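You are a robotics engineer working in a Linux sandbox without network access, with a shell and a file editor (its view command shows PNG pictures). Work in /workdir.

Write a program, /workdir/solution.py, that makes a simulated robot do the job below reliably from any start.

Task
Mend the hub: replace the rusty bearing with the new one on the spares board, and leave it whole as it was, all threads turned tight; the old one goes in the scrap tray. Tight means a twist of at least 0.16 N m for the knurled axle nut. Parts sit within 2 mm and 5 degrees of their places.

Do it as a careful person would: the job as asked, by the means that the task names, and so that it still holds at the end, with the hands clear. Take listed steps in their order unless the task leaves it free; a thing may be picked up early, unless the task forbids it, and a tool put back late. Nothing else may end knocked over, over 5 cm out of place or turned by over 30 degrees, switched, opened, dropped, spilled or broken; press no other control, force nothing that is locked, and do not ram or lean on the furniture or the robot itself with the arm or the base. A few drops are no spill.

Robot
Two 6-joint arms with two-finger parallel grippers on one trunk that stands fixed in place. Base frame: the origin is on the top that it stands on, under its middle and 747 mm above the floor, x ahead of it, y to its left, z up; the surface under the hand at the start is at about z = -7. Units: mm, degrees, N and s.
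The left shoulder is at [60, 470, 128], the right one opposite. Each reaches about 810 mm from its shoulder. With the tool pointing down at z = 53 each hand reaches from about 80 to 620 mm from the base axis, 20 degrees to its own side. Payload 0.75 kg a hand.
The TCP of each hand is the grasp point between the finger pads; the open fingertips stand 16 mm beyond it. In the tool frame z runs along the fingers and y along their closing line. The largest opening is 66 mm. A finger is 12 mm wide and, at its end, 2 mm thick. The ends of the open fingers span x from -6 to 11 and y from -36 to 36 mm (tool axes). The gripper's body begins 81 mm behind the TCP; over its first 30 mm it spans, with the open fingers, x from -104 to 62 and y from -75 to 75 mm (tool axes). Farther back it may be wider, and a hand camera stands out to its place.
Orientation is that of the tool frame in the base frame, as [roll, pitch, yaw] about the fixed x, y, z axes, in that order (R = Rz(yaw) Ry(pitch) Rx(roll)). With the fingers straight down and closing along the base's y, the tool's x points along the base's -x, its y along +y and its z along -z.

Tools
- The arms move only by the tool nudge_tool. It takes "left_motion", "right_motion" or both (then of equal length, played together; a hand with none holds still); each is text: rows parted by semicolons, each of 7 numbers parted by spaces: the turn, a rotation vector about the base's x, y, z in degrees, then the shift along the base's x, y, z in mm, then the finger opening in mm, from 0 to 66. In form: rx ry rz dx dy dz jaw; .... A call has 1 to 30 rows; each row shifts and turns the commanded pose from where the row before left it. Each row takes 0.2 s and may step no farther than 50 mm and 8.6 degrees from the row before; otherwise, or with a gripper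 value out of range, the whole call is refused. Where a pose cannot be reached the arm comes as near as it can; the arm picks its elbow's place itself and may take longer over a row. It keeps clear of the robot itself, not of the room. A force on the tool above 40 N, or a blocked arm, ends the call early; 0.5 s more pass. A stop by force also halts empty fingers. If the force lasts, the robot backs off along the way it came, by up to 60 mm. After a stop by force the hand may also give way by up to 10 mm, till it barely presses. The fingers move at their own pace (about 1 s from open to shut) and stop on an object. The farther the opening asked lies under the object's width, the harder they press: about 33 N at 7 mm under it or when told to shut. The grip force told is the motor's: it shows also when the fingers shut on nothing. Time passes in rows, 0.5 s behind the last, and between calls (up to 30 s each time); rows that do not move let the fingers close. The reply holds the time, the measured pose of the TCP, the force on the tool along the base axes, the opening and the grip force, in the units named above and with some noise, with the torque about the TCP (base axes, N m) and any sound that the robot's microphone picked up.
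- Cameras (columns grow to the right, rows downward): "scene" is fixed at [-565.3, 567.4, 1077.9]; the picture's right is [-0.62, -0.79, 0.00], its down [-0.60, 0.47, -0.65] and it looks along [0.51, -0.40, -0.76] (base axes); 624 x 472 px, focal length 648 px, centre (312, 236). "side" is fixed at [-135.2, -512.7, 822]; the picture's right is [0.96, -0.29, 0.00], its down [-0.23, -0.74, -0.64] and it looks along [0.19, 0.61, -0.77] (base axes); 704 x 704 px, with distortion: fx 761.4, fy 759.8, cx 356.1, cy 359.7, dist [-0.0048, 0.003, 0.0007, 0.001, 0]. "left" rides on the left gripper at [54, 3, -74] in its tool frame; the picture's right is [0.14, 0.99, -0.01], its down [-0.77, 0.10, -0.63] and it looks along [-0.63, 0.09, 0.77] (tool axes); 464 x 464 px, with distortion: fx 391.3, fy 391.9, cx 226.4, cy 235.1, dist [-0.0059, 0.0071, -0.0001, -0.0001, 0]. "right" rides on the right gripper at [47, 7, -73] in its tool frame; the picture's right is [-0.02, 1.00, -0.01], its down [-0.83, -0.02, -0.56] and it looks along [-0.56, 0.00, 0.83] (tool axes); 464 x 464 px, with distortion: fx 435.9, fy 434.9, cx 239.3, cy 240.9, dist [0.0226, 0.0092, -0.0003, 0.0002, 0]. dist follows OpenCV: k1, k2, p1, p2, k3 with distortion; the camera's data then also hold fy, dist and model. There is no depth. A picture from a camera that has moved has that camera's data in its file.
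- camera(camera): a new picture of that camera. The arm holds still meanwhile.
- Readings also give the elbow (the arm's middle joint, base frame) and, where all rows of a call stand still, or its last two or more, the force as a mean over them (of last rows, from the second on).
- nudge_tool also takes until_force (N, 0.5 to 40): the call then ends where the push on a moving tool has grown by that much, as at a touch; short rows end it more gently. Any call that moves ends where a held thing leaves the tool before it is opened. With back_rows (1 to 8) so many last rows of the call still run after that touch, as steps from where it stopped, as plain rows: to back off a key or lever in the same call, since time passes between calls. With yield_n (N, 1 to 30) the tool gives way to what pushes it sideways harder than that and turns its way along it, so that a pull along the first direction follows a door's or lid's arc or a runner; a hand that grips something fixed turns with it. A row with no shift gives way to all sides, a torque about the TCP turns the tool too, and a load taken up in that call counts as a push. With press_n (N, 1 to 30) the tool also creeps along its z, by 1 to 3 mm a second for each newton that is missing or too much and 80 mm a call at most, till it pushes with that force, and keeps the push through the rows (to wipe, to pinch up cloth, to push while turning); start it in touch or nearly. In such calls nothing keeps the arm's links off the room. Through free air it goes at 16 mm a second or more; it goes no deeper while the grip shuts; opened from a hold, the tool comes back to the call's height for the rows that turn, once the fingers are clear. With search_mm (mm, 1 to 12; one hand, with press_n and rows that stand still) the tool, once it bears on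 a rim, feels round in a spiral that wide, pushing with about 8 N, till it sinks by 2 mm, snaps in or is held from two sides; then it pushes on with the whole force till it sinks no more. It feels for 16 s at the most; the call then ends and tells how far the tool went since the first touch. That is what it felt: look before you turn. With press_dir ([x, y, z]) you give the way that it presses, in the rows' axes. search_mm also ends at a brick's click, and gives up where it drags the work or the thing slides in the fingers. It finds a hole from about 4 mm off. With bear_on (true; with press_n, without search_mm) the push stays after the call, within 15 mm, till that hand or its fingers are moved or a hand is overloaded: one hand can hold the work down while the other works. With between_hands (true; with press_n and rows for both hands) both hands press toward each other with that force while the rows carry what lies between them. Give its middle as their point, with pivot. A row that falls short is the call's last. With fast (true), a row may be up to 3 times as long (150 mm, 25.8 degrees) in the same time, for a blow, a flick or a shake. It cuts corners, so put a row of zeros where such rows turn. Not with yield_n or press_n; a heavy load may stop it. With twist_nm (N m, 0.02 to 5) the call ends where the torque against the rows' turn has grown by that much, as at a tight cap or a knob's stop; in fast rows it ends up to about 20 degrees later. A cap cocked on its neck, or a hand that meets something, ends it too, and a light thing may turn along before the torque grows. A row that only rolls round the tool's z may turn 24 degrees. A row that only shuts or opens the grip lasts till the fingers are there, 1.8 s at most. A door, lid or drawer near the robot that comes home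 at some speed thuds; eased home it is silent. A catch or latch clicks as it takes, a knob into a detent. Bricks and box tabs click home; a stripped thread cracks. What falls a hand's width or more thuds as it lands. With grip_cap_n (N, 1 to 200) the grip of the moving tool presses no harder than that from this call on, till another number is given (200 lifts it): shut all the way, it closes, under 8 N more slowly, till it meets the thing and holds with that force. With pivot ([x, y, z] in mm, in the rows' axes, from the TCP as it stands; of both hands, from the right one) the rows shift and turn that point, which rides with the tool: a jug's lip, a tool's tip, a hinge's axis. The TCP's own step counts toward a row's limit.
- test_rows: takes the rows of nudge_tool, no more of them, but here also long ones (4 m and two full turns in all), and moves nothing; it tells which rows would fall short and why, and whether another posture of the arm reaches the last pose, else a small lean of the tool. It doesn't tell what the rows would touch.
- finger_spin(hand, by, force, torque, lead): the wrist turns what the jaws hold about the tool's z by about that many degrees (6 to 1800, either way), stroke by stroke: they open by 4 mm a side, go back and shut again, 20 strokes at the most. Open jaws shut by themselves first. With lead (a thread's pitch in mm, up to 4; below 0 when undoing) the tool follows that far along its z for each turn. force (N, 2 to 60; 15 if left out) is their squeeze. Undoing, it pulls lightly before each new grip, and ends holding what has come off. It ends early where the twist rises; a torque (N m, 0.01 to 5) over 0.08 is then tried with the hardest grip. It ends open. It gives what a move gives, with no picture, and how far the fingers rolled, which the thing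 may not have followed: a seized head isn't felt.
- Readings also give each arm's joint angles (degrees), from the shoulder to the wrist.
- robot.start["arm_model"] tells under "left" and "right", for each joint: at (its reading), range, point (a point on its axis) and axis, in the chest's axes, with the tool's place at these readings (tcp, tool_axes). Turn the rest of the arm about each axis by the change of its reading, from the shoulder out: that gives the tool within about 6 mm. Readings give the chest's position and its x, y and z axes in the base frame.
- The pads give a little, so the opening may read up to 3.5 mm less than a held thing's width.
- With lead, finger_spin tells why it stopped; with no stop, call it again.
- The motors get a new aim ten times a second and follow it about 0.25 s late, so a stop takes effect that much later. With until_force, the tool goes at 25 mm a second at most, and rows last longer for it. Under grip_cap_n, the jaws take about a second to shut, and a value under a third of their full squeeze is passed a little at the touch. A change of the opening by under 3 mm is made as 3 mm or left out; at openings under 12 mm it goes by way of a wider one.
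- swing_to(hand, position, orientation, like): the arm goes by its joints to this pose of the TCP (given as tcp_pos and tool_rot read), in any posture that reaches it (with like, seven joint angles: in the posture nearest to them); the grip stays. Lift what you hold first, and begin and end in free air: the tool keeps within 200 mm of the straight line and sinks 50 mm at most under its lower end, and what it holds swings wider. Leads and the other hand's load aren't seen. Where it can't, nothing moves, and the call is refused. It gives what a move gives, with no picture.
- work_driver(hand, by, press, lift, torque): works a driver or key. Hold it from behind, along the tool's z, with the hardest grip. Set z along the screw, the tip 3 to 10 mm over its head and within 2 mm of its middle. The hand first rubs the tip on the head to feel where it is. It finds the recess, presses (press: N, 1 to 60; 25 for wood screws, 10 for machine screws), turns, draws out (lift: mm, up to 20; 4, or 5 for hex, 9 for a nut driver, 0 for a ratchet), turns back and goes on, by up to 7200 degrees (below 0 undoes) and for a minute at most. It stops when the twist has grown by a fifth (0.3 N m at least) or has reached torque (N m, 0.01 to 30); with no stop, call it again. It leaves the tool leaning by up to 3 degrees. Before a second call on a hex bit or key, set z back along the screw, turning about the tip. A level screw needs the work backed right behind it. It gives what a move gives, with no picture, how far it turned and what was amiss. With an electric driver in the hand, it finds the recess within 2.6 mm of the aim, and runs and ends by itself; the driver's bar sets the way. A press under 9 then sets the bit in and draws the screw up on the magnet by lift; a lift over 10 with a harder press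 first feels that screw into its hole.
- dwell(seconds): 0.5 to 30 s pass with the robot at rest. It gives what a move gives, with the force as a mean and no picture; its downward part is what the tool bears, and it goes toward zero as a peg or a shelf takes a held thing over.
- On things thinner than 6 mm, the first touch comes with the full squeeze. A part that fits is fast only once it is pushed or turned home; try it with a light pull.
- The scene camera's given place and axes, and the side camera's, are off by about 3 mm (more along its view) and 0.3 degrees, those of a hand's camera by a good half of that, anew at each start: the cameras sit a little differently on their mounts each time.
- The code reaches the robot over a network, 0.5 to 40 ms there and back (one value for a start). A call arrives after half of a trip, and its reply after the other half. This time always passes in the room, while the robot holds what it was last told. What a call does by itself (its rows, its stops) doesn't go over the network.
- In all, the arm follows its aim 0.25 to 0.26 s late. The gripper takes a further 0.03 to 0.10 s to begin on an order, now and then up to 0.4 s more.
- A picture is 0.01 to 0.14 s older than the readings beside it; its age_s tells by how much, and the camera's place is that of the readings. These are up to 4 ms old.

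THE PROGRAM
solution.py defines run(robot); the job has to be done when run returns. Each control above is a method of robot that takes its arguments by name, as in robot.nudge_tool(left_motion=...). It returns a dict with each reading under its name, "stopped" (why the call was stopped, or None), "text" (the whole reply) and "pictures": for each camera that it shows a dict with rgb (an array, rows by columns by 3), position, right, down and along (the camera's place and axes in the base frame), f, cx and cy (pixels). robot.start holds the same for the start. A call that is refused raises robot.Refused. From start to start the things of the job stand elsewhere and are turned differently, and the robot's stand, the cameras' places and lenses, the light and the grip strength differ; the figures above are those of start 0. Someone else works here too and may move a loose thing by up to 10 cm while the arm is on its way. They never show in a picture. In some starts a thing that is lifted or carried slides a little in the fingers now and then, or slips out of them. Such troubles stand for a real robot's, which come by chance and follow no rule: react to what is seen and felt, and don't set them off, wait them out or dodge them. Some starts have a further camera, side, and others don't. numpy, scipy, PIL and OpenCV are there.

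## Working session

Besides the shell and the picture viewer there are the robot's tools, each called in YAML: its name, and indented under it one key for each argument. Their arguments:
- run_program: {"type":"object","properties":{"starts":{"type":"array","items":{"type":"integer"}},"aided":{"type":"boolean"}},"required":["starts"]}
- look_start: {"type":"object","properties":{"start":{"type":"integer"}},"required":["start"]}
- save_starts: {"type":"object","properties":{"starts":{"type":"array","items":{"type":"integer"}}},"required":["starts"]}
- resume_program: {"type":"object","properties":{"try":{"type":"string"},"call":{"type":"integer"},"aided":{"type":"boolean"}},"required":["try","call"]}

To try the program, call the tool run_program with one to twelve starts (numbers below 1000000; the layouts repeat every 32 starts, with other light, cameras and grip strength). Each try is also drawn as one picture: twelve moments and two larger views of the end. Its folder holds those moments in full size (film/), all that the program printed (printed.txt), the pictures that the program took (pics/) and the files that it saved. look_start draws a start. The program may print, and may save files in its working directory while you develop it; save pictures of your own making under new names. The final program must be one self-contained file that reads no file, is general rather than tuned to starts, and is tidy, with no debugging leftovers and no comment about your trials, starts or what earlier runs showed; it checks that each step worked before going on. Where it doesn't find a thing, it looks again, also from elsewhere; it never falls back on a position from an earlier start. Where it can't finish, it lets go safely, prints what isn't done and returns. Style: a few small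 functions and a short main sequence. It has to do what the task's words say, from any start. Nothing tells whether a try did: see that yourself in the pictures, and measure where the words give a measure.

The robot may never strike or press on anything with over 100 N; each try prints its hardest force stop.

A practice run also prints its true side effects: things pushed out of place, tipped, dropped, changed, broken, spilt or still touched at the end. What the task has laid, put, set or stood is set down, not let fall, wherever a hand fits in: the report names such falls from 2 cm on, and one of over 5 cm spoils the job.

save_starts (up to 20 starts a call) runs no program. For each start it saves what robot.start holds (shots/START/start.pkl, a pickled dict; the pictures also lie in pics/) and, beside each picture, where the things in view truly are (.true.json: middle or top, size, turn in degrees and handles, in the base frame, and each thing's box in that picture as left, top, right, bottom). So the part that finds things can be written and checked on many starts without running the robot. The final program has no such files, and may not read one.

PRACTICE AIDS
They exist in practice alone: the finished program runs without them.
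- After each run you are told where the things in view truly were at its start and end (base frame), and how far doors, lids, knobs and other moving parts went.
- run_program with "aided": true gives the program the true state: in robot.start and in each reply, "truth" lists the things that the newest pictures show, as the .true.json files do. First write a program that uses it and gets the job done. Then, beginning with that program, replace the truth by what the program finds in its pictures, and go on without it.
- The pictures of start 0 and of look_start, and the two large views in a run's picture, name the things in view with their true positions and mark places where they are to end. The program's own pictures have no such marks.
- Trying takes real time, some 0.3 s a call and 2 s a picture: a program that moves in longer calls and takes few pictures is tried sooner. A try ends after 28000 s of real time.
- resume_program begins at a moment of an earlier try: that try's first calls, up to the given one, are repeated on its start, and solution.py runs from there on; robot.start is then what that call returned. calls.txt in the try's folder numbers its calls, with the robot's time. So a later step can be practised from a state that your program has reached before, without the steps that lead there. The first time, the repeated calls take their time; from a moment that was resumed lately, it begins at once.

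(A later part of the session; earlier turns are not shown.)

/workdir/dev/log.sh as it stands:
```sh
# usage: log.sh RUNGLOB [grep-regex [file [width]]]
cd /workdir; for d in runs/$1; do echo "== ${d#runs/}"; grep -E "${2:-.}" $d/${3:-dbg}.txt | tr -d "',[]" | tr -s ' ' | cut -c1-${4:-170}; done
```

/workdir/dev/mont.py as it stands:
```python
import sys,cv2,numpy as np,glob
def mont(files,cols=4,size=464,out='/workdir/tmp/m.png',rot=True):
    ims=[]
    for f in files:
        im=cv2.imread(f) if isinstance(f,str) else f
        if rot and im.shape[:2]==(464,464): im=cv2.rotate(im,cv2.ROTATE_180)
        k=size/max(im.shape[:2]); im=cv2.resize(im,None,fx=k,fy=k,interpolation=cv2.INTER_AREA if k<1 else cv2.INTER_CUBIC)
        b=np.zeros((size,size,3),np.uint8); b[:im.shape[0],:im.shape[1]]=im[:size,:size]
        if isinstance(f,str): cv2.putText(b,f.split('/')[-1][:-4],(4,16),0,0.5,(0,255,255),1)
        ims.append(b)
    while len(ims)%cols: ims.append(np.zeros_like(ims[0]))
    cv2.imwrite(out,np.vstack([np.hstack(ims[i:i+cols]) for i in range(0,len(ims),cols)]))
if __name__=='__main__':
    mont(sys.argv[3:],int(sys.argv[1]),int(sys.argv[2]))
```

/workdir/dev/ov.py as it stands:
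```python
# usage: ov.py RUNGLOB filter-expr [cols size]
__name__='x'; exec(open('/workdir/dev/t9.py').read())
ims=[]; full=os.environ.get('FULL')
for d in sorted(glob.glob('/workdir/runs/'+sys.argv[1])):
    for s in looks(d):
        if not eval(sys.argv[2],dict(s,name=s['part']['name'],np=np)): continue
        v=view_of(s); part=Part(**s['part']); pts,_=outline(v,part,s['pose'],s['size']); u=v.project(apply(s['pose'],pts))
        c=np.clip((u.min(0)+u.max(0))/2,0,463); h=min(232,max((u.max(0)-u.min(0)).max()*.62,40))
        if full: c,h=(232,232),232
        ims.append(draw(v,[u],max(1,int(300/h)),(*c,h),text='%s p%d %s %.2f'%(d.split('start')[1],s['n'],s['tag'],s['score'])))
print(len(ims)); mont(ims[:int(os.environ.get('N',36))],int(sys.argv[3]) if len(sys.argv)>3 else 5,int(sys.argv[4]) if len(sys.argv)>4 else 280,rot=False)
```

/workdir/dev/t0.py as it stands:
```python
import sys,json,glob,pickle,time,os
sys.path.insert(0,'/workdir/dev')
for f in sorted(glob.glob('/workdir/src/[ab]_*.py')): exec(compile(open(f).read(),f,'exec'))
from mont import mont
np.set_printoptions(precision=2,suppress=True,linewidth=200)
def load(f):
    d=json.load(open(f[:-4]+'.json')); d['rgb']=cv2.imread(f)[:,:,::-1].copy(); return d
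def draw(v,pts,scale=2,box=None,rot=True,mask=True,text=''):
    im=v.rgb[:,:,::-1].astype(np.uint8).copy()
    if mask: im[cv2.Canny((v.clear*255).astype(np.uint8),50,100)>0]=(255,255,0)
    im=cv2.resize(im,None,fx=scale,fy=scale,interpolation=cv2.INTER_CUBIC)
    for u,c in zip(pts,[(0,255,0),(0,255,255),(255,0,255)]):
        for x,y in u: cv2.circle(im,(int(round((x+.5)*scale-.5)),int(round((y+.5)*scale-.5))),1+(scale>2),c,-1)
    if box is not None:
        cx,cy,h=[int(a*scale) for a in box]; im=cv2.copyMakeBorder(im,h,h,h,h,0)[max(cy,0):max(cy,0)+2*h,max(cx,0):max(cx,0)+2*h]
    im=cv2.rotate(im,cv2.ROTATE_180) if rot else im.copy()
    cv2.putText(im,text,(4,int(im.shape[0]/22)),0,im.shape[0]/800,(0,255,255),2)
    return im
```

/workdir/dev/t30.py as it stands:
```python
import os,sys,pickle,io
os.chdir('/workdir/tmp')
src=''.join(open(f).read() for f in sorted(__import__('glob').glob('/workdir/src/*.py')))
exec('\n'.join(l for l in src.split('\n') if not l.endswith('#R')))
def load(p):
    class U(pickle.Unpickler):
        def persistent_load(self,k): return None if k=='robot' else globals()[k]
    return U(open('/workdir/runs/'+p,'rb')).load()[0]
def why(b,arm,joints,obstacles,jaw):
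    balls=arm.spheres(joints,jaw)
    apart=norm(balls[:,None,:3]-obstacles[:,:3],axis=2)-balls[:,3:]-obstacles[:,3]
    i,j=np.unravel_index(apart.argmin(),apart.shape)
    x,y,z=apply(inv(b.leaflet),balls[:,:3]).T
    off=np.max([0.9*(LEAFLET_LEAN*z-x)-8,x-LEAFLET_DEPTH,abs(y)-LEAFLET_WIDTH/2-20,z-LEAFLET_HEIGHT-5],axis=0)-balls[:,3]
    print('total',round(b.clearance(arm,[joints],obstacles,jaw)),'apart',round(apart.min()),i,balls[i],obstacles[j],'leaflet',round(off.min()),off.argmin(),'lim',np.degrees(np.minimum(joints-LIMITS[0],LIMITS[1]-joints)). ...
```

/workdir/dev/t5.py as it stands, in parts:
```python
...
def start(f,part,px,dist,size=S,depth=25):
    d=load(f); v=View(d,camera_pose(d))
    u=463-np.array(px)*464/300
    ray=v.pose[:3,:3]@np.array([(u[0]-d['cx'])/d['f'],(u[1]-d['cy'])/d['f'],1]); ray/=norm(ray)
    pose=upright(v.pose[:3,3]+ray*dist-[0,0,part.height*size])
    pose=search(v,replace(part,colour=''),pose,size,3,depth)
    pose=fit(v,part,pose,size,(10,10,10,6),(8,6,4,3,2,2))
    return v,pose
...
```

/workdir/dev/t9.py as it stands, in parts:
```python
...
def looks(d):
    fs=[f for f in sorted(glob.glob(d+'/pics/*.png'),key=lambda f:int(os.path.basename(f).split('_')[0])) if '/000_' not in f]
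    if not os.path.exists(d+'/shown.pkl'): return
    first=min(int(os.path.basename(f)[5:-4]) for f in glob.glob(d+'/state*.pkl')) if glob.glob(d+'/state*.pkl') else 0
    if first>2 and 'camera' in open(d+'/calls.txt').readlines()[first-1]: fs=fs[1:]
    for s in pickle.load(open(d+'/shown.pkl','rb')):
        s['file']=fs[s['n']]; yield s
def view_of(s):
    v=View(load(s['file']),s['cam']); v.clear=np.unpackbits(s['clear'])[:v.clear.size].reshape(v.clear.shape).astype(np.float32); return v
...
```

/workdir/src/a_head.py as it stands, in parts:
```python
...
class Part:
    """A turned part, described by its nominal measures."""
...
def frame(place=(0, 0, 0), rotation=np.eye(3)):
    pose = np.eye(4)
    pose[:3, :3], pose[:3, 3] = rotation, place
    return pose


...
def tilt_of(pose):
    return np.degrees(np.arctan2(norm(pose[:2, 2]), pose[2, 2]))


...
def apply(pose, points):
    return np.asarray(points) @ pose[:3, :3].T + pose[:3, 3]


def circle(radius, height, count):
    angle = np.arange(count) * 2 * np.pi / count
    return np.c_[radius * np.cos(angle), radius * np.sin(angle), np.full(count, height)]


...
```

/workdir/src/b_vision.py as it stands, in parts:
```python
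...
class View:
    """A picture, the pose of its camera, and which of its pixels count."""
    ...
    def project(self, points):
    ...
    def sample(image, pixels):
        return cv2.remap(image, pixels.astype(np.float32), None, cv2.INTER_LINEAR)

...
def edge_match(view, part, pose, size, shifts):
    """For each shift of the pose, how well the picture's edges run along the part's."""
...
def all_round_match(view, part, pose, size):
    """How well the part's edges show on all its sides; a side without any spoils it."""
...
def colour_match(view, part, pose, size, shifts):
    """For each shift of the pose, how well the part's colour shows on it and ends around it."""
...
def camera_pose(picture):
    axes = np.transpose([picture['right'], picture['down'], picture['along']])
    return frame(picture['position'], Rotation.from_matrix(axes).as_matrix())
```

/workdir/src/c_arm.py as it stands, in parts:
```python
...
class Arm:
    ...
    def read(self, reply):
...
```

```bash
cd /workdir; bash dev/log.sh '050*' 'TROUB|!|Error|travel|after press|nut end' dbg 200 | cut -c1-220
```

```text
== 050_start32
652/822 TROUBLE the spacer tube sticks on the axle | mount:1597 slide_on:1368
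754/940 after press 0.14147401962492268 24.6
964/1219 ! right stopped in row 4 (right hand): the torque grew by the amount asked; the commanded pose is now the measured one 138.37 -6.26 142.31 0.7 11.4 5.0
976/1238 nut end 0.6921520769285792
== 050_start33
531/670 after press -0.36583495294809154 23.0
732/936 ! left stopped in row 27 (left hand): the torque grew by the amount asked; the commanded pose is now the measured one 184.97 82.8 135.85 -1.3 2.2 0.6
751/962 nut end 0.5058472551805835
== 050_start35
779/975 after press -0.5730496245285224 28.4
980/1236 ! right stopped in row 29 (right hand): the torque grew by the amount asked; the commanded pose is now the measured one 144.74 -13.62 151.16 -0.9 -1.9 0.5
993/1253 nut end 0.3428155365607779
== 050_start36
788/946 after press -0.02452195532191581 24.4
1006/1227 ! right stopped in row 9 (right hand): the torque grew by the amount asked; the commanded pose is now the measured one 139.4 -161.4 152.91 -0.9 -0.9 0.5
1021/1250 nut end 0.3120365277493704
== 050_start38
247/313 ! right stopped in row 3 (right hand): the held thing left the tool; the commanded pose is now the measured one 175.4 -76.01 158.69 1.4 -0.2 1.2
247/313 TROUBLE the right arm was stopped on its way | remove:1590 take_off:1320 lift_clear:1252 creep:543 move:532 play:489
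581/705 after press -0.15386806932704644 23.3
801/981 ! right stopped in row 11 (right hand): the torque grew by the amount asked; the commanded pose is now the measured one 175.21 -77.56 152.46 0.5 1.7 1.3
812/997 nut end 0.3934954560857875
== 050_start40
770/921 after press -0.0679921093802136 25.5
992/1214 ! left stopped in row 9 (left hand): the torque grew by the amount asked; the commanded pose is now the measured one 159.87 175.46 151.6 1.2 -0.8 -0.6
1004/1232 nut end -0.08675210878539019
== 050_start42
88/124 TROUBLE the nut is not seen on the axle | remove:1590 take_off:1313 unscrew:1436 grip_nut:1401
100/140 TROUBLE the nut is not seen on the axle | remove:1590 take_off:1313 unscrew:1436 grip_nut:1401
111/154 TROUBLE the nut is not seen on the axle | remove:1590 take_off:1313 unscrew:1436 grip_nut:1401
122/170 TROUBLE the nut is not seen on the axle | remove:1590 take_off:1313 unscrew:1436 grip_nut:1401
134/187 TROUBLE the nut is not seen on the axle | remove:1590 take_off:1313 unscrew:1436 grip_nut:1401
145/201 TROUBLE the nut is not seen on the axle | remove:1590 take_off:1313 unscrew:1436 grip_nut:1401
== 050_start43
730/868 after press -0.011227585502467718 23.4
945/1147 ! right stopped in row 12 (right hand): the torque grew by the amount asked; the commanded pose is now the measured one 174.1 -151.01 132.86 0.2 1.0 0.4
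956/1164 nut end 0.29640999353803466
== 050_start44
517/666 after press -0.08808031184315723 25.4
713/924 ! right stopped in row 9 (right hand): the torque grew by the amount asked; the commanded pose is now the measured one 203.93 -130.49 138.17 -0.1 1.0 0.7
724/940 nut end 0.2328244857940831
== 050_start46
711/1064 TROUBLE the spacer tube is not to be seen | mount:1597 slide_on:1361 over_axle:1329 fetch:1211 find:905
777/1266 TROUBLE the spacer tube is no longer where it was | mount:1597 slide_on:1361 over_axle:1329 fetch:1212 pick_up:1097
860/1527 TROUBLE the spacer tube is not to be seen | mount:1597 slide_on:1361 over_axle:1329 fetch:1211 find:905
903/1662 TROUBLE the right arm has no room or reach | mount:1597 slide_on:1361 over_axle:1329 fetch:1212 pick_up:1092 posture:706
1032/2065 TROUBLE the spacer tube is not to be seen | mount:1597 slide_on:1361 over_axle:1329 fetch:1211 find:905
1153/2458 TROUBLE the spacer tube is not to be seen | mount:1597 slide_on:1361 over_axle:1329 fetch:1211 find:905
```

```bash
cd /workdir; grep -E 'see (hub|axle)' runs/050_start42/all.txt | cut -c1-200 | head -14; grep -E 'see loose spacer| set spacer|see hand spacer' runs/050_start46/all.txt | cut -c1-200 | head -24; python3 dev/ov.py '050_start4[26]' '(tag=="axle" and n<20 and score<0.45) or (tag=="hub" and n<20 and score<0.2) or (tag=="loose" and name=="spacer tube")' 5 300
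```

```text
33/44   see hub hub shell [202.85 -99.56  56.94] [0.2 0.2] 0.49 p14
58/90   see hub hub shell [202.83 -99.61  56.99] [0.1 0.2] 0.49 p21
61/93   see hub hub shell [202.7  -99.45  57.03] [0.2 0.2] 0.5 p22
84/118   see hub hub shell [202.86 -99.42  56.84] [0.1 0.1] 0.49 p23
88/124   see hub hub shell [202.28 -98.9   56.98] [ 0.2 -0. ] 0.08 p24
96/135   see hub hub shell [203.16 -99.38  56.76] [-0.  0.] 0.56 p25
100/140   see hub hub shell [202.33 -99.14  56.96] [ 0.2 -0. ] 0.07 p26
107/150   see hub hub shell [203.23 -98.87  56.9 ] [-0.4 -0.6] 0.52 p27
111/154   see hub hub shell [202.26 -99.07  57.04] [ 0.2 -0. ] 0.05 p28
118/165   see hub hub shell [202.95 -99.09  56.83] [-0.  -0.5] 0.5 p29
122/170   see hub hub shell [202.36 -98.98  56.96] [ 0.2 -0. ] 0.06 p30
130/182   see hub hub shell [203.13 -99.38  56.82] [-0.1  0.1] 0.58 p31
134/187   see hub hub shell [202.14 -99.05  56.94] [0.1 0. ] 0.04 p32
141/196   see hub hub shell [203.03 -99.19  56.91] [-0.5 -0.4] 0.55 p33
383/467   see hand spacer tube [124.02 -65.22  56.23] [0.  0.4] 0.49 scores [0.49 0.41 0.23 0.26] slid [ 1.11 -0.01 -0.56  0.06  0.33  0.  ] free [ 1.86  0.26 -2.84  0.02 -0.    0.  ] p43
406/495   see hand spacer tube [ 293.97 -149.85   50.77] [-0.   0.3] 0.66 scores [0.66 0.59 0.33 0.25] slid [-0.53 -0.17 -0.68  0.15  0.05 -0.  ] free [-0.26 -0.06 -1.83  0.26 -1.04 -0.  ] p44
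425/514  set spacer tube [ 296.24 -147.13    0.12]
615/744   see loose spacer tube [ 294.61 -148.81    2.92] [ 0.  -0.1] 0.67 scores [0.38 0.38 0.38] p60
618/752   see loose spacer tube [ 292.53 -150.85    8.32] [-0.  0.] 0.61 scores [0.24 0.24 0.24] p61
621/760   see loose spacer tube [ 293.66 -148.93    4.83] [ 0. -0.] 0.62 scores [0.31 0.31 0.31] p62
624/768   see loose spacer tube [ 296.23 -145.08   -4.12] [0. 0.] 0.53 scores [0.42 0.42 0.42] p63
629/783   see loose spacer tube [268.72 -74.3    8.08] [-32.4 -47.2] 0.26 scores [0.   0.   0.09] p64
634/799   see loose spacer tube [160.01 -89.26  24.66] [-54.9  16.2] 0.33 scores [0.   0.   0.14] p65
637/810   see loose spacer tube [ 114.09 -234.2    31.66] [-9.1 56.6] 0.57 scores [0.  0.  0.1] p66
642/827   see loose spacer tube [157.95 -31.4   12.36] [-50.2  27.6] 0.42 scores [0.14 0.14 0.27] p67
647/842   see loose spacer tube [ 336.54 -302.44   38.44] [52.  23.4] 0.35 scores [0.   0.   0.35] p68
652/856   see loose spacer tube [255.72 200.25  39.27] [-56.2  10.9] 0.67 scores [0.12 0.12 0.18] p69
657/871   see loose spacer tube [ 83.67 -66.12  33.19] [-25.2 -51.2] 0.33 scores [0.   0.   0.17] p70
661/886   see loose spacer tube [ 168.81 -370.28   -3.86] [-56.6  -1.4] 0.53 scores [0.   0.   0.25] p71
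665/903   see loose spacer tube [ -86.96 -342.07   29.89] [56.9  1.6] 0.47 scores [0.09 0.09 0.21] p72
670/920   see loose spacer tube [246.92 204.21  33.31] [-55.1  13.3] 0.55 scores [0.   0.   0.19] p73
673/929   see loose spacer tube [ 12.68 -12.45  31.44] [-55.    8.4] 0.6 scores [0.  0.  0.6] p74
678/948   see loose spacer tube [ 37.27 -14.45  44.45] [-57.2  -4. ] 0.48 scores [0.12 0.12 0.48] p75
681/956   see loose spacer tube [-40.55  23.45  21.52] [57.2 -3.2] 0.44 scores [0.08 0.08 0.44] p76
684/968   see loose spacer tube [  63.82 -370.46   14.48] [ 0.  -0.1] 0.25 scores [0.15 0.15 0.15] p77
690/987   see loose spacer tube [-96.    29.41  10.08] [57.  -0.5] 0.49 scores [0.29 0.29 0.49] p78
693/998   see loose spacer tube [226.3  283.31  22.26] [56.4 -9. ] 0.67 scores [0.16 0.16 0.23] p79
696/1008   see loose spacer tube [211.85 246.32  44.85] [37.4 43. ] 0.34 scores [0.   0.   0.23] p80
120
```

View /workdir/tmp/m.png

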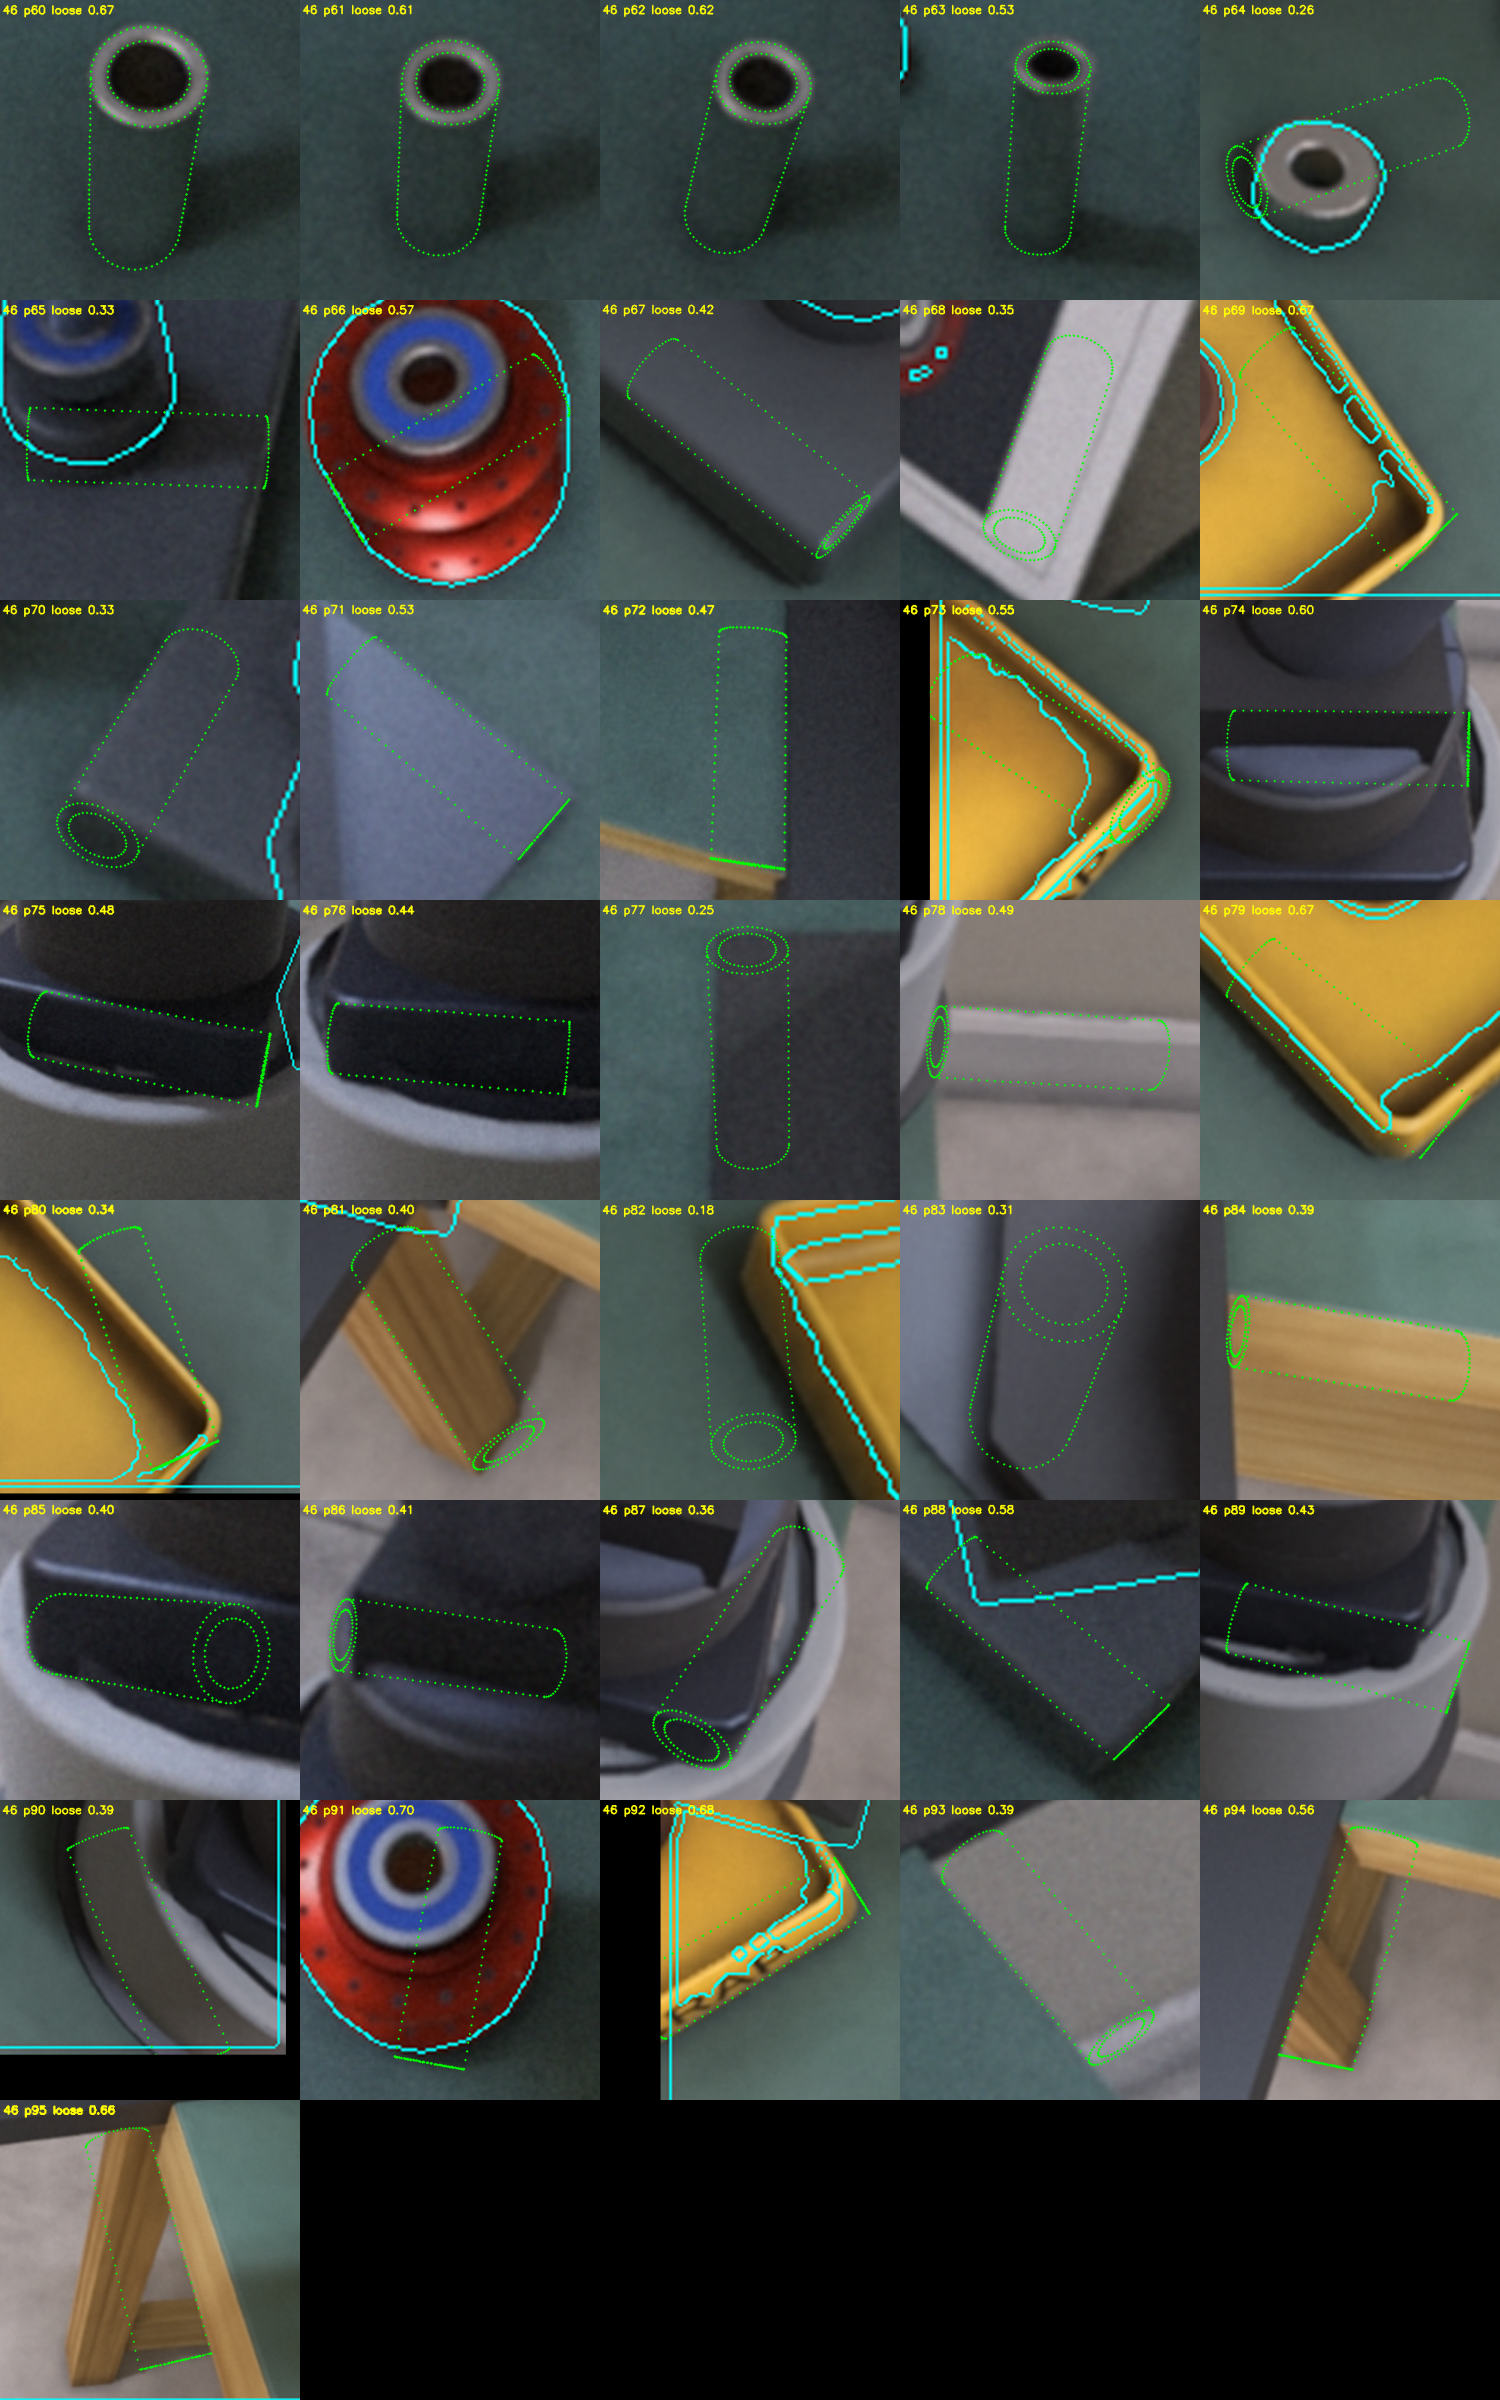

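```bash
cd /workdir; FULL=1 python3 dev/ov.py '050_start42' 'tag=="hub" and 23<=n<=26' 4 464; cat > tmp/q.py <<'E'
__name__='x'; exec(open('/workdir/dev/t9.py').read())
for s in looks('/workdir/runs/050_start42'):
    if s['tag']=='hub' and 23<=s['n']<=26:
        v=view_of(s); part=Part(**s['part']); z=np.zeros((1,3))
        print(s['n'],edge_match(v,part,s['pose'],s['size'],z),colour_match(v,part,s['pose'],s['size'],z))
        u=v.project(apply(s['pose'],circle(25,57,16)*s['size']))[None]
        print(np.round([v.sample(h,u)[0] for h in (*v.hues,v.clear)],2))
E
python3 tmp/q.py
```

```text
4
23 [0.87] [0.32]
[[ 0.71 -0.09 -0.2  -0.12 -0.1   0.13  0.17  0.39  0.58  0.32  0.    0.    0.    0.6   0.66  0.69]
 [-0.05 -0.09  0.09 -0.06 -0.07  0.01  0.01  0.02  0.04  0.    0.    0.    0.   -0.   -0.02 -0.03]
 [ 3.64  5.15  4.52  4.01  5.09  4.14  4.18  4.14  4.19  4.77  0.    0.    0.    3.9   3.86  3.76]
 [ 1.    1.    1.    1.    1.    1.    1.    1.    1.    1.    0.    0.    0.    1.    1.    1.  ]]
24 [0.26] [0.08]
[[ 0.45  0.    0.    0.    0.    0.    0.    0.    0.65  0.66 -0.13 -0.12 -0.12 -0.11  0.18  0.29]
 [-0.06  0.    0.    0.    0.    0.    0.    0.    0.01 -0.01 -0.01 -0.03 -0.03 -0.04  0.01 -0.01]
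 [ 3.72  0.    0.    0.    0.    0.    0.    0.    4.51  4.2   5.21  5.19  5.01  4.97  3.97  3.81]
 [ 1.    0.    0.    0.    0.    0.    0.    0.    1.    1.    1.    1.    1.    1.    1.    1.  ]]
25 [0.88] [0.41]
[[ 0.73  0.72 -0.09 -0.1  -0.14 -0.1   0.12  0.34  0.52  0.26  0.67  0.    0.    0.    0.63  0.75]
 [-0.04 -0.06 -0.09 -0.03 -0.05 -0.04  0.02  0.02  0.05  0.    0.04  0.    0.    0.   -0.03 -0.04]
 [ 3.59  3.53  5.03  4.79  3.95  4.96  4.11  4.07  4.07  4.59  4.09  0.    0.    0.    3.81  3.67]
 [ 1.    1.    1.    1.    1.    1.    1.    1.    1.    1.    1.    0.    0.    0.    1.    1.  ]]
26 [0.23] [0.08]
[[ 0.49  0.    0.    0.    0.    0.    0.    0.    0.65  0.64 -0.13 -0.13 -0.12 -0.11  0.18  0.31]
 [-0.04  0.    0.    0.    0.    0.    0.    0.    0.01 -0.01 -0.01 -0.02 -0.03 -0.03 -0.   -0.02]
 [ 3.75  0.    0.    0.    0.    0.    0.    0.    4.57  4.27  5.27  5.21  5.09  5.06  4.07  3.9 ]
 [ 1.    0.    0.    0.    0.    0.    0.    0.    1.    1.    1.    1.    1.    1.    1.    1.  ]]
```

View /workdir/tmp/m.png

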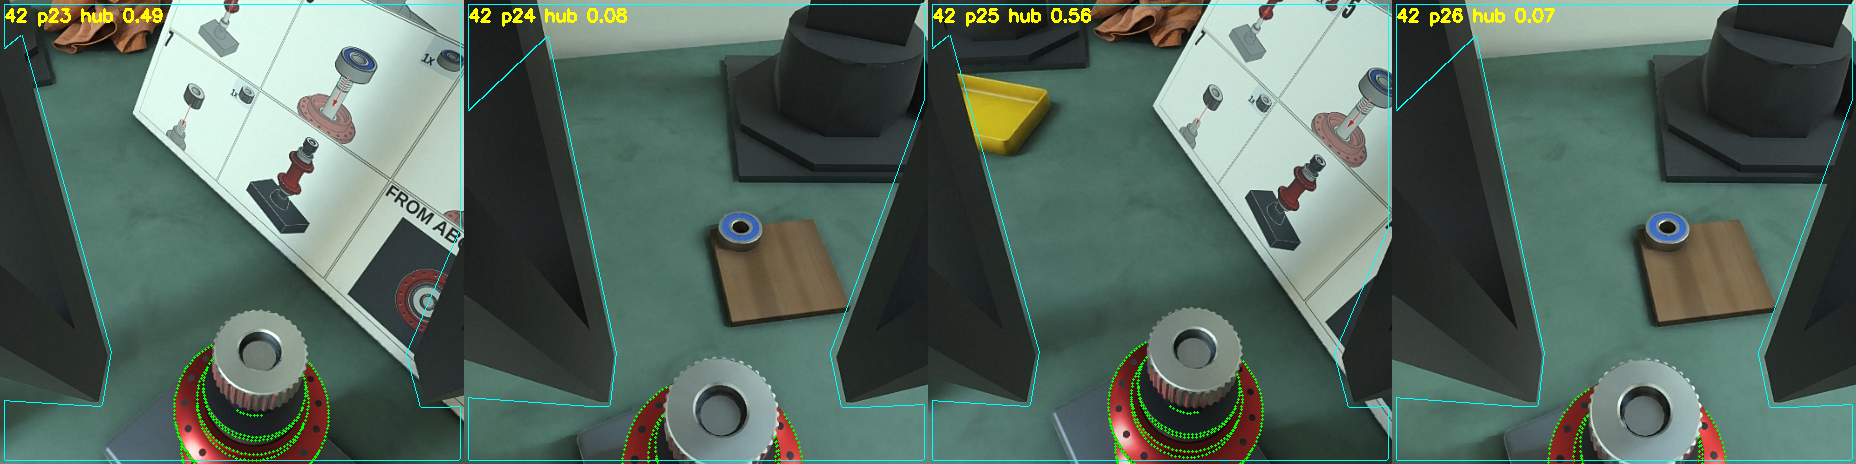

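save_starts:
  starts: [68,69,70,71,72,73,74,75,76,77,78,79,80,81,82,83,84,85,86,87]

```text
shots/68: start.pkl, pics/000_scene.true.json, pics/000_right.true.json, pics/000_left.true.json, pics/000_side.true.json
shots/69: start.pkl, pics/000_scene.true.json, pics/000_right.true.json, pics/000_left.true.json, pics/000_side.true.json
shots/70: start.pkl, pics/000_scene.true.json, pics/000_right.true.json, pics/000_left.true.json, pics/000_side.true.json
shots/71: start.pkl, pics/000_scene.true.json, pics/000_right.true.json, pics/000_left.true.json, pics/000_side.true.json
shots/72: start.pkl, pics/000_scene.true.json, pics/000_right.true.json, pics/000_left.true.json, pics/000_side.true.json
shots/73: start.pkl, pics/000_scene.true.json, pics/000_right.true.json, pics/000_left.true.json, pics/000_side.true.json
shots/74: start.pkl, pics/000_scene.true.json, pics/000_right.true.json, pics/000_left.true.json, pics/000_side.true.json
shots/75: start.pkl, pics/000_scene.true.json, pics/000_right.true.json, pics/000_left.true.json, pics/000_side.true.json
shots/76: start.pkl, pics/000_scene.true.json, pics/000_right.true.json, pics/000_left.true.json, pics/000_side.true.json
shots/77: start.pkl, pics/000_scene.true.json, pics/000_right.true.json, pics/000_left.true.json, pics/000_side.true.json
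shots/78: start.pkl, pics/000_scene.true.json, pics/000_right.true.json, pics/000_left.true.json, pics/000_side.true.json
shots/79: start.pkl, pics/000_scene.true.json, pics/000_right.true.json, pics/000_left.true.json, pics/000_side.true.json
shots/80: start.pkl, pics/000_scene.true.json, pics/000_right.true.json, pics/000_left.true.json, pics/000_side.true.json
shots/81: start.pkl, pics/000_scene.true.json, pics/000_right.true.json, pics/000_left.true.json, pics/000_side.true.json
shots/82: start.pkl, pics/000_scene.true.json, pics/000_right.true.json, pics/000_left.true.json, pics/000_side.true.json
shots/83: start.pkl, pics/000_scene.true.json, pics/000_right.true.json, pics/000_left.true.json, pics/000_side.true.json
shots/84: start.pkl, pics/000_scene.true.json, pics/000_right.true.json, pics/000_left.true.json, pics/000_side.true.json
shots/85: start.pkl, pics/000_scene.true.json, pics/000_right.true.json, pics/000_left.true.json, pics/000_side.true.json
shots/86: start.pkl, pics/000_scene.true.json, pics/000_right.true.json, pics/000_left.true.json, pics/000_side.true.json
shots/87: start.pkl, pics/000_scene.true.json, pics/000_right.true.json, pics/000_left.true.json, pics/000_side.true.json
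```

```bash
cd /workdir; ls shots | tr '\n' ' '; cat > dev/t31.py <<'E'
__name__='x'; exec(open('/workdir/dev/t9.py').read())
R=[]
for d in sorted(glob.glob('/workdir/shots/*/start.pkl')):
    s=pickle.load(open(d,'rb'))
    for h in ('left','right'):
        p=s['pictures'][h]; T=frame(s[h+'_tcp_pos'],Rotation.from_euler('xyz',s[h+'_tool_rot'],degrees=True).as_matrix())@frame([0,0,12])
        m=inv(T)@camera_pose(p); v=View(p,m)
        R.append((*v.project(np.array([[0,0,0.]]))[0].round(),v.project(np.array([[0,0,45.]]))[0][1].round(),round(p['f']),*m[:3,3].round(),p['rgb'].shape[0],int(d.split('/')[-2]),h=='left'))
R=np.array(R); R=R[np.argsort(R[:,1])]
print(len(R)); print(np.percentile(R,[0,5,25,50,75,95,100],axis=0)[:,:8]); print(R[-12:]); print(R[:3])
E
python3 dev/t31.py; cat runs/050_start42/pics/$(ls runs/050_start42/pics | grep right.json | head -1) | head -c 600
```

```text
0 1 10 11 12 13 14 15 16 17 18 19 2 20 21 22 23 24 25 26 27 28 29 3 30 31 4 5 6 68 69 7 70 71 72 73 74 75 76 77 78 79 8 80 81 82 83 84 85 86 87 9 104
[[173.   136.    65.   373.    42.    -8.   -88.   464.  ]
 [191.3  149.15  76.   385.    44.    -6.   -88.   464.  ]
 [210.   170.75  97.   405.5   46.    -2.25 -87.   464.  ]
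 [229.   189.5  116.5  420.    49.     1.   -85.   464.  ]
 [249.   211.5  141.25 450.25  52.     4.   -83.   464.  ]
 [268.1  232.   164.7  484.25  55.     8.   -82.   464.  ]
 [283.   240.   176.   498.    56.     9.   -81.   464.  ]]
[[197. 224. 155. 408.  52.   3. -86. 464.  18.   1.]
 [209. 228. 159. 407.  55.  -4. -88. 464.  25.   1.]
 [234. 230. 152. 459.  55.  -3. -88. 464.  23.   1.]
 [237. 230. 162. 401.  54.  -1. -86. 464.  26.   0.]
 [199. 232. 163. 402.  55.   5. -87. 464.  85.   0.]
 [216. 232. 156. 454.  51.  -2. -85. 464.  29.   1.]
 [239. 232. 165. 404.  51.  -8. -87. 464.  22.   1.]
 [261. 235. 165. 414.  50.  -4. -85. 464.  82.   1.]
 [269. 236. 170. 397.  52.   3. -87. 464.  20.   0.]
 [214. 239. 169. 411.  54.   7. -87. 464.  24.   0.]
 [249. 239. 167. 432.  51.   1. -86. 464.  76.   0.]
 [224. 240. 176. 385.  53.  -7. -87. 464.  70.   1.]]
[[238. 136.  65. 438.  47.   1. -87. 464.  87.   1.]
 [249. 139.  65. 457.  42.  -5. -83. 464.  86.   1.]
 [241. 144.  77. 400.  44.  -3. -81. 464.   4.   0.]]
{"position": [279.7, -376.0, 400.0], "right": [0.0037, 0.9995, -0.0308], "down": [0.7738, 0.0166, 0.6333], "along": [0.6336, -0.0261, -0.7733], "f": 458.8, "cx": 229.9, "cy": 218.1, "fy": 458.1, "dist": [-0.0229, -0.0083, 0.0005, -0.0005, 0], "model": "radial", "age_s": 0.024}
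```

```bash
cd /workdir; cat > tmp/q.py <<'E'
exec(open('/workdir/dev/t30.py').read())
import glob,json
for d in sorted(glob.glob('/workdir/runs/0[45]*')):
    f=[x for x in glob.glob(d+'/state*.pkl')]
    f=sorted(f,key=lambda x:int(x.split('state')[-1][:-4]))
    if len(f)<4: continue
    try: b=load(f[3][len('/workdir/runs/'):])
    except Exception as e: continue
    o=[]
    for a in (b.worker,b.helper):
        p=json.load(open(sorted(glob.glob(d+'/pics/*%s.json'%a.hand))[0])); p['rgb']=np.zeros((464,464,3))
        v=View(p,a.bracket); o.append((v.project(np.array([[0,0,0.],[0,0,50.]]))[:,1].round(),a.bracket[:3,3].round(),round(p['f'])))
    print(d[14:],*o[0],'|',*o[1])
E
python3 tmp/q.py 2>&1 | tail -32; grep -n "def draw" -A14 dev/t0.py
```

```text
045_start45 [163.  86.] [ 46.   3. -82.] 417 | [239. 151.] [ 54.   6. -87.] 487
045_start5 [213. 147.] [ 45.  -1. -87.] 410 | [183. 104.] [ 50.   8. -82.] 407
045_start54 [203. 126.] [ 54.   2. -85.] 402 | [210. 131.] [ 47.  -1. -88.] 477
045_start55 [249. 161.] [ 50.  -5. -82.] 476 | [183. 109.] [ 49.   8. -86.] 413
045_start59 [176.  88.] [ 52.   3. -87.] 483 | [234. 162.] [ 51.   3. -87.] 404
045_start61 [181. 103.] [ 56.   0. -86.] 400 | [186. 112.] [ 47.  -1. -87.] 438
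046_start5 [213. 147.] [ 45.  -1. -87.] 410 | [183. 104.] [ 50.   8. -82.] 407
047_start0 [207. 129.] [ 48.   7. -85.] 436 | [178. 104.] [ 53.   3. -86.] 391
047_start11 [156.  87.] [ 46.   5. -85.] 373 | [178.  98.] [ 55.  -2. -88.] 432
047_start14 [186.  95.] [ 52.   6. -86.] 485 | [159.  74.] [ 52.  -2. -88.] 464
047_start16 [200. 114.] [ 52.  -1. -85.] 468 | [172.  99.] [ 48.  -6. -88.] 422
047_start2 [152.  70.] [ 47.   8. -82.] 432 | [184. 105.] [ 51.  -1. -83.] 413
047_start3 [179. 105.] [ 45.   6. -84.] 415 | [197. 124.] [ 45.  -4. -83.] 415
048_start11 [156.  87.] [ 46.   5. -85.] 373 | [178.  98.] [ 55.  -2. -88.] 432
048_start14 [186.  95.] [ 52.   6. -86.] 485 | [159.  74.] [ 52.  -2. -88.] 464
048_start2 [152.  70.] [ 47.   8. -82.] 432 | [184. 105.] [ 51.  -1. -83.] 413
048_start3 [179. 105.] [ 45.   6. -84.] 415 | [197. 124.] [ 45.  -4. -83.] 415
049_start14 [186.  95.] [ 52.   6. -86.] 485 | [159.  74.] [ 52.  -2. -88.] 464
049_start2 [152.  70.] [ 47.   8. -82.] 432 | [184. 105.] [ 51.  -1. -83.] 413
049_start21 [215. 136.] [ 46.   0. -81.] 443 | [147.  61.] [ 42.   2. -82.] 496
049_start28 [204. 119.] [ 50.   3. -85.] 478 | [178.  95.] [ 56.   8. -88.] 430
049_start31 [203. 126.] [ 47.  -0. -84.] 428 | [150.  71.] [ 46.   2. -84.] 426
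050_start32 [203. 131.] [ 51.   4. -87.] 395 | [168.  98.] [ 44.   3. -86.] 414
050_start33 [163.  82.] [ 48.  -8. -85.] 431 | [210. 127.] [ 50.   1. -87.] 482
050_start35 [205. 117.] [ 52.  -2. -83.] 461 | [153.  69.] [ 47.  -6. -83.] 444
050_start36 [195. 117.] [ 51.   4. -85.] 427 | [188. 115.] [ 46.   0. -85.] 418
050_start38 [215. 138.] [ 50.  -1. -84.] 416 | [150.  74.] [ 48.  -8. -88.] 446
050_start40 [151.  65.] [ 48.  -9. -85.] 472 | [218. 148.] [ 45.  -2. -84.] 415
050_start42 [119.  37.] [ 45.   8. -85.] 459 | [167.  83.] [ 48.  -1. -83.] 454
050_start43 [193. 118.] [ 50.   8. -83.] 393 | [162.  85.] [ 42.  -7. -82.] 431
050_start44 [149.  71.] [ 50.   3. -86.] 416 | [171.  91.] [ 45.  -3. -82.] 445
050_start46 [211. 141.] [ 50.   8. -86.] 403 | [224. 141.] [ 50.   3. -86.] 475
8:def draw(v,pts,scale=2,box=None,rot=True,mask=True,text=''):
9-    im=v.rgb[:,:,::-1].astype(np.uint8).copy()
10-    if mask: im[cv2.Canny((v.clear*255).astype(np.uint8),50,100)>0]=(255,255,0)
11-    im=cv2.resize(im,None,fx=scale,fy=scale,interpolation=cv2.INTER_CUBIC)
12-    for u,c in zip(pts,[(0,255,0),(0,255,255),(255,0,255)]):
13-        for x,y in u: cv2.circle(im,(int(round((x+.5)*scale-.5)),int(round((y+.5)*scale-.5))),1+(scale>2),c,-1)
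14-    if box is not None:
15-        cx,cy,h=[int(a*scale) for a in box]; im=cv2.copyMakeBorder(im,h,h,h,h,0)[max(cy,0):max(cy,0)+2*h,max(cx,0):max(cx,0)+2*h]
16-    im=cv2.rotate(im,cv2.ROTATE_180) if rot else im.copy()
17-    cv2.putText(im,text,(4,int(im.shape[0]/22)),0,im.shape[0]/800,(0,255,255),2)
18-    return im
```

```bash
cd /workdir; cat dev/t26.py; cat > tmp/q.py <<'E'
__name__='x'; exec(open('/workdir/dev/t9.py').read())
from collections import defaultdict
D=defaultdict(list)
for d in sorted(glob.glob('/workdir/runs/0[45]*')):
    for s in looks(d):
        if s['tag']!='loose' or tilt_of(s['pose'])>5 or not s['truth']: continue
        P=dict(s['part']); 
        try: part=Part(**P)
        except TypeError: continue
        v=view_of(s); c=apply(s['pose'],[0,0,part.height/2])
        t=[t for t in s['truth'] if part.name.split()[-1] in t['name'] and 'tilt' in t]
        ok=any(norm(np.array(x['centre'][:2])-c[:2])<22 and x['tilt']<8 for x in t)
        D[part.name,ok].append((s['score'],all_round_match(v,part,s['pose'],s['size'])))
for k in sorted(D):
    a=np.array(D[k]); print(k,len(a),'plain',np.percentile(a[:,0],[0,5,25,50,95,100]).round(2),'round',np.percentile(a[:,1],[0,5,25,50,95,100]).round(2))
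E
python3 tmp/q.py
```

```text
# re-run sees on recorded loose looks, with the other things from the truth
__name__='x'; exec(open('/workdir/dev/t9.py').read()); exec(open('/workdir/dev/sim.py').read())
cv2.setNumThreads(1); ims=[]
def shown(v,part,pose,size,tag,scores,**k):
    global OUT; OUT=pose,scores
P={'nut':NUT,'cap':CAP,'spacer':SPACER,'shell':SHELL,'rusty':RUSTY,'bearing':BEARING}
for d in sorted(glob.glob('/workdir/runs/'+sys.argv[1])):
    n=int(d.split('start')[1]); b=state(sorted(glob.glob(d+'/state*.pkl'),key=len)[-1],n%32); out=[]; b.stack=[]
    for s in looks(d):
        if s['tag']!='loose' or not eval(sys.argv[2],dict(s,name=s['part']['name'])): continue
        v=view_of(s); key=next(k for k in P if k in s['part']['name']); part=P[key] if key!='shell' else Part(**s['part']); t=time.time(); b.loose={}; tr='?'
        c,a=v.pose[:3,3],v.pose[:3,2]; place=c-a*c[2]/a[2]; reach=max(min(0.6*norm(c-place),120),76)
        if key=='bearing' and not os.environ.get('WIDE'): place=s['pose'][:3,3]*[1,1,0]+[8,-8,0]
        for T in s['truth']:
            k=next((k for k in P if k in T['name']),None)
            if k and k!=key: b.loose[replace(P[k])]=frame(np.array(T['centre'])-[0,0,P[k].height/2-4])
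        ok=sees(b,v,part,frame(place),reach); pose,sc=OUT; pose=b.loose[part] if ok else pose; m=apply(pose,[0,0,part.height/2])
        for T in s['truth']:
            if next((k for k in P if k in T['name']),None)==key and T['centre'][2]<45:
                tr='%d'%T['tilt'] if norm(m[:2]-T['centre'][:2])<14 else 'vis' if v.sample(v.clear,v.project(np.array(T['centre']))[None,None])[0,0] else 'out'
        out.append('p%d:%s%s%d/%d(%s)'%(s['n'],'+-'[not ok],key[:2],100*max(sc),tilt_of(pose),tr))
        if tilt_of(pose)>12 and ok or os.environ.get("ALL"):
            pts,_=outline(v,part,pose,s['size']); u=v.project(apply(pose,pts)); c=np.clip((u.min(0)+u.max(0))/2,0,463); h=min(232,max((u.max(0)-u.min(0)).max()*.62,40))
            ims.append(draw(v,[u],max(1,int(300/h)),(*c,h),text='%d p%d %.2f z%d'%(n,s['n'],max(sc),pose[2,3])))
    print(n,*out,flush=True)
if ims: mont(ims[:32],8,170,rot=False)
('axle nut', False) 19 plain [0.41 0.46 0.64 0.69 0.8  0.85] round [0.39 0.42 0.62 0.69 0.81 0.85]
('axle nut', True) 44 plain [0.57 0.6  0.66 0.73 0.82 0.84] round [0.59 0.61 0.66 0.72 0.82 0.85]
('dust cap', False) 11 plain [0.05 0.06 0.24 0.32 0.7  0.78] round [0.06 0.06 0.11 0.22 0.57 0.77]
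('dust cap', True) 53 plain [0.69 0.73 0.79 0.82 0.88 0.9 ] round [0.68 0.71 0.79 0.81 0.88 0.9 ]
('hub shell', False) 74 plain [0.   0.   0.   0.   0.13 0.18] round [0.03 0.03 0.03 0.03 0.22 0.35]
('hub shell', True) 28 plain [0.68 0.72 0.75 0.77 0.81 0.82] round [0.47 0.66 0.85 0.89 0.92 0.94]
('new bearing', False) 3 plain [0.   0.08 0.38 0.75 0.84 0.85] round [0.05 0.13 0.44 0.83 0.89 0.9 ]
('new bearing', True) 63 plain [0.81 0.87 0.9  0.93 0.97 0.98] round [0.28 0.8  0.89 0.92 0.97 0.98]
('rusty bearing', False) 28 plain [0.   0.04 0.09 0.15 0.78 0.82] round [0.03 0.05 0.11 0.18 0.77 0.82]
('rusty bearing', True) 41 plain [0.25 0.78 0.83 0.86 0.89 0.9 ] round [0.62 0.78 0.84 0.86 0.9  0.92]
('spacer tube', False) 17 plain [0.14 0.2  0.25 0.31 0.68 0.92] round [0.11 0.12 0.17 0.22 0.38 0.6 ]
('spacer tube', True) 36 plain [0.51 0.59 0.76 0.81 0.87 0.88] round [0.24 0.31 0.59 0.75 0.84 0.86]
```

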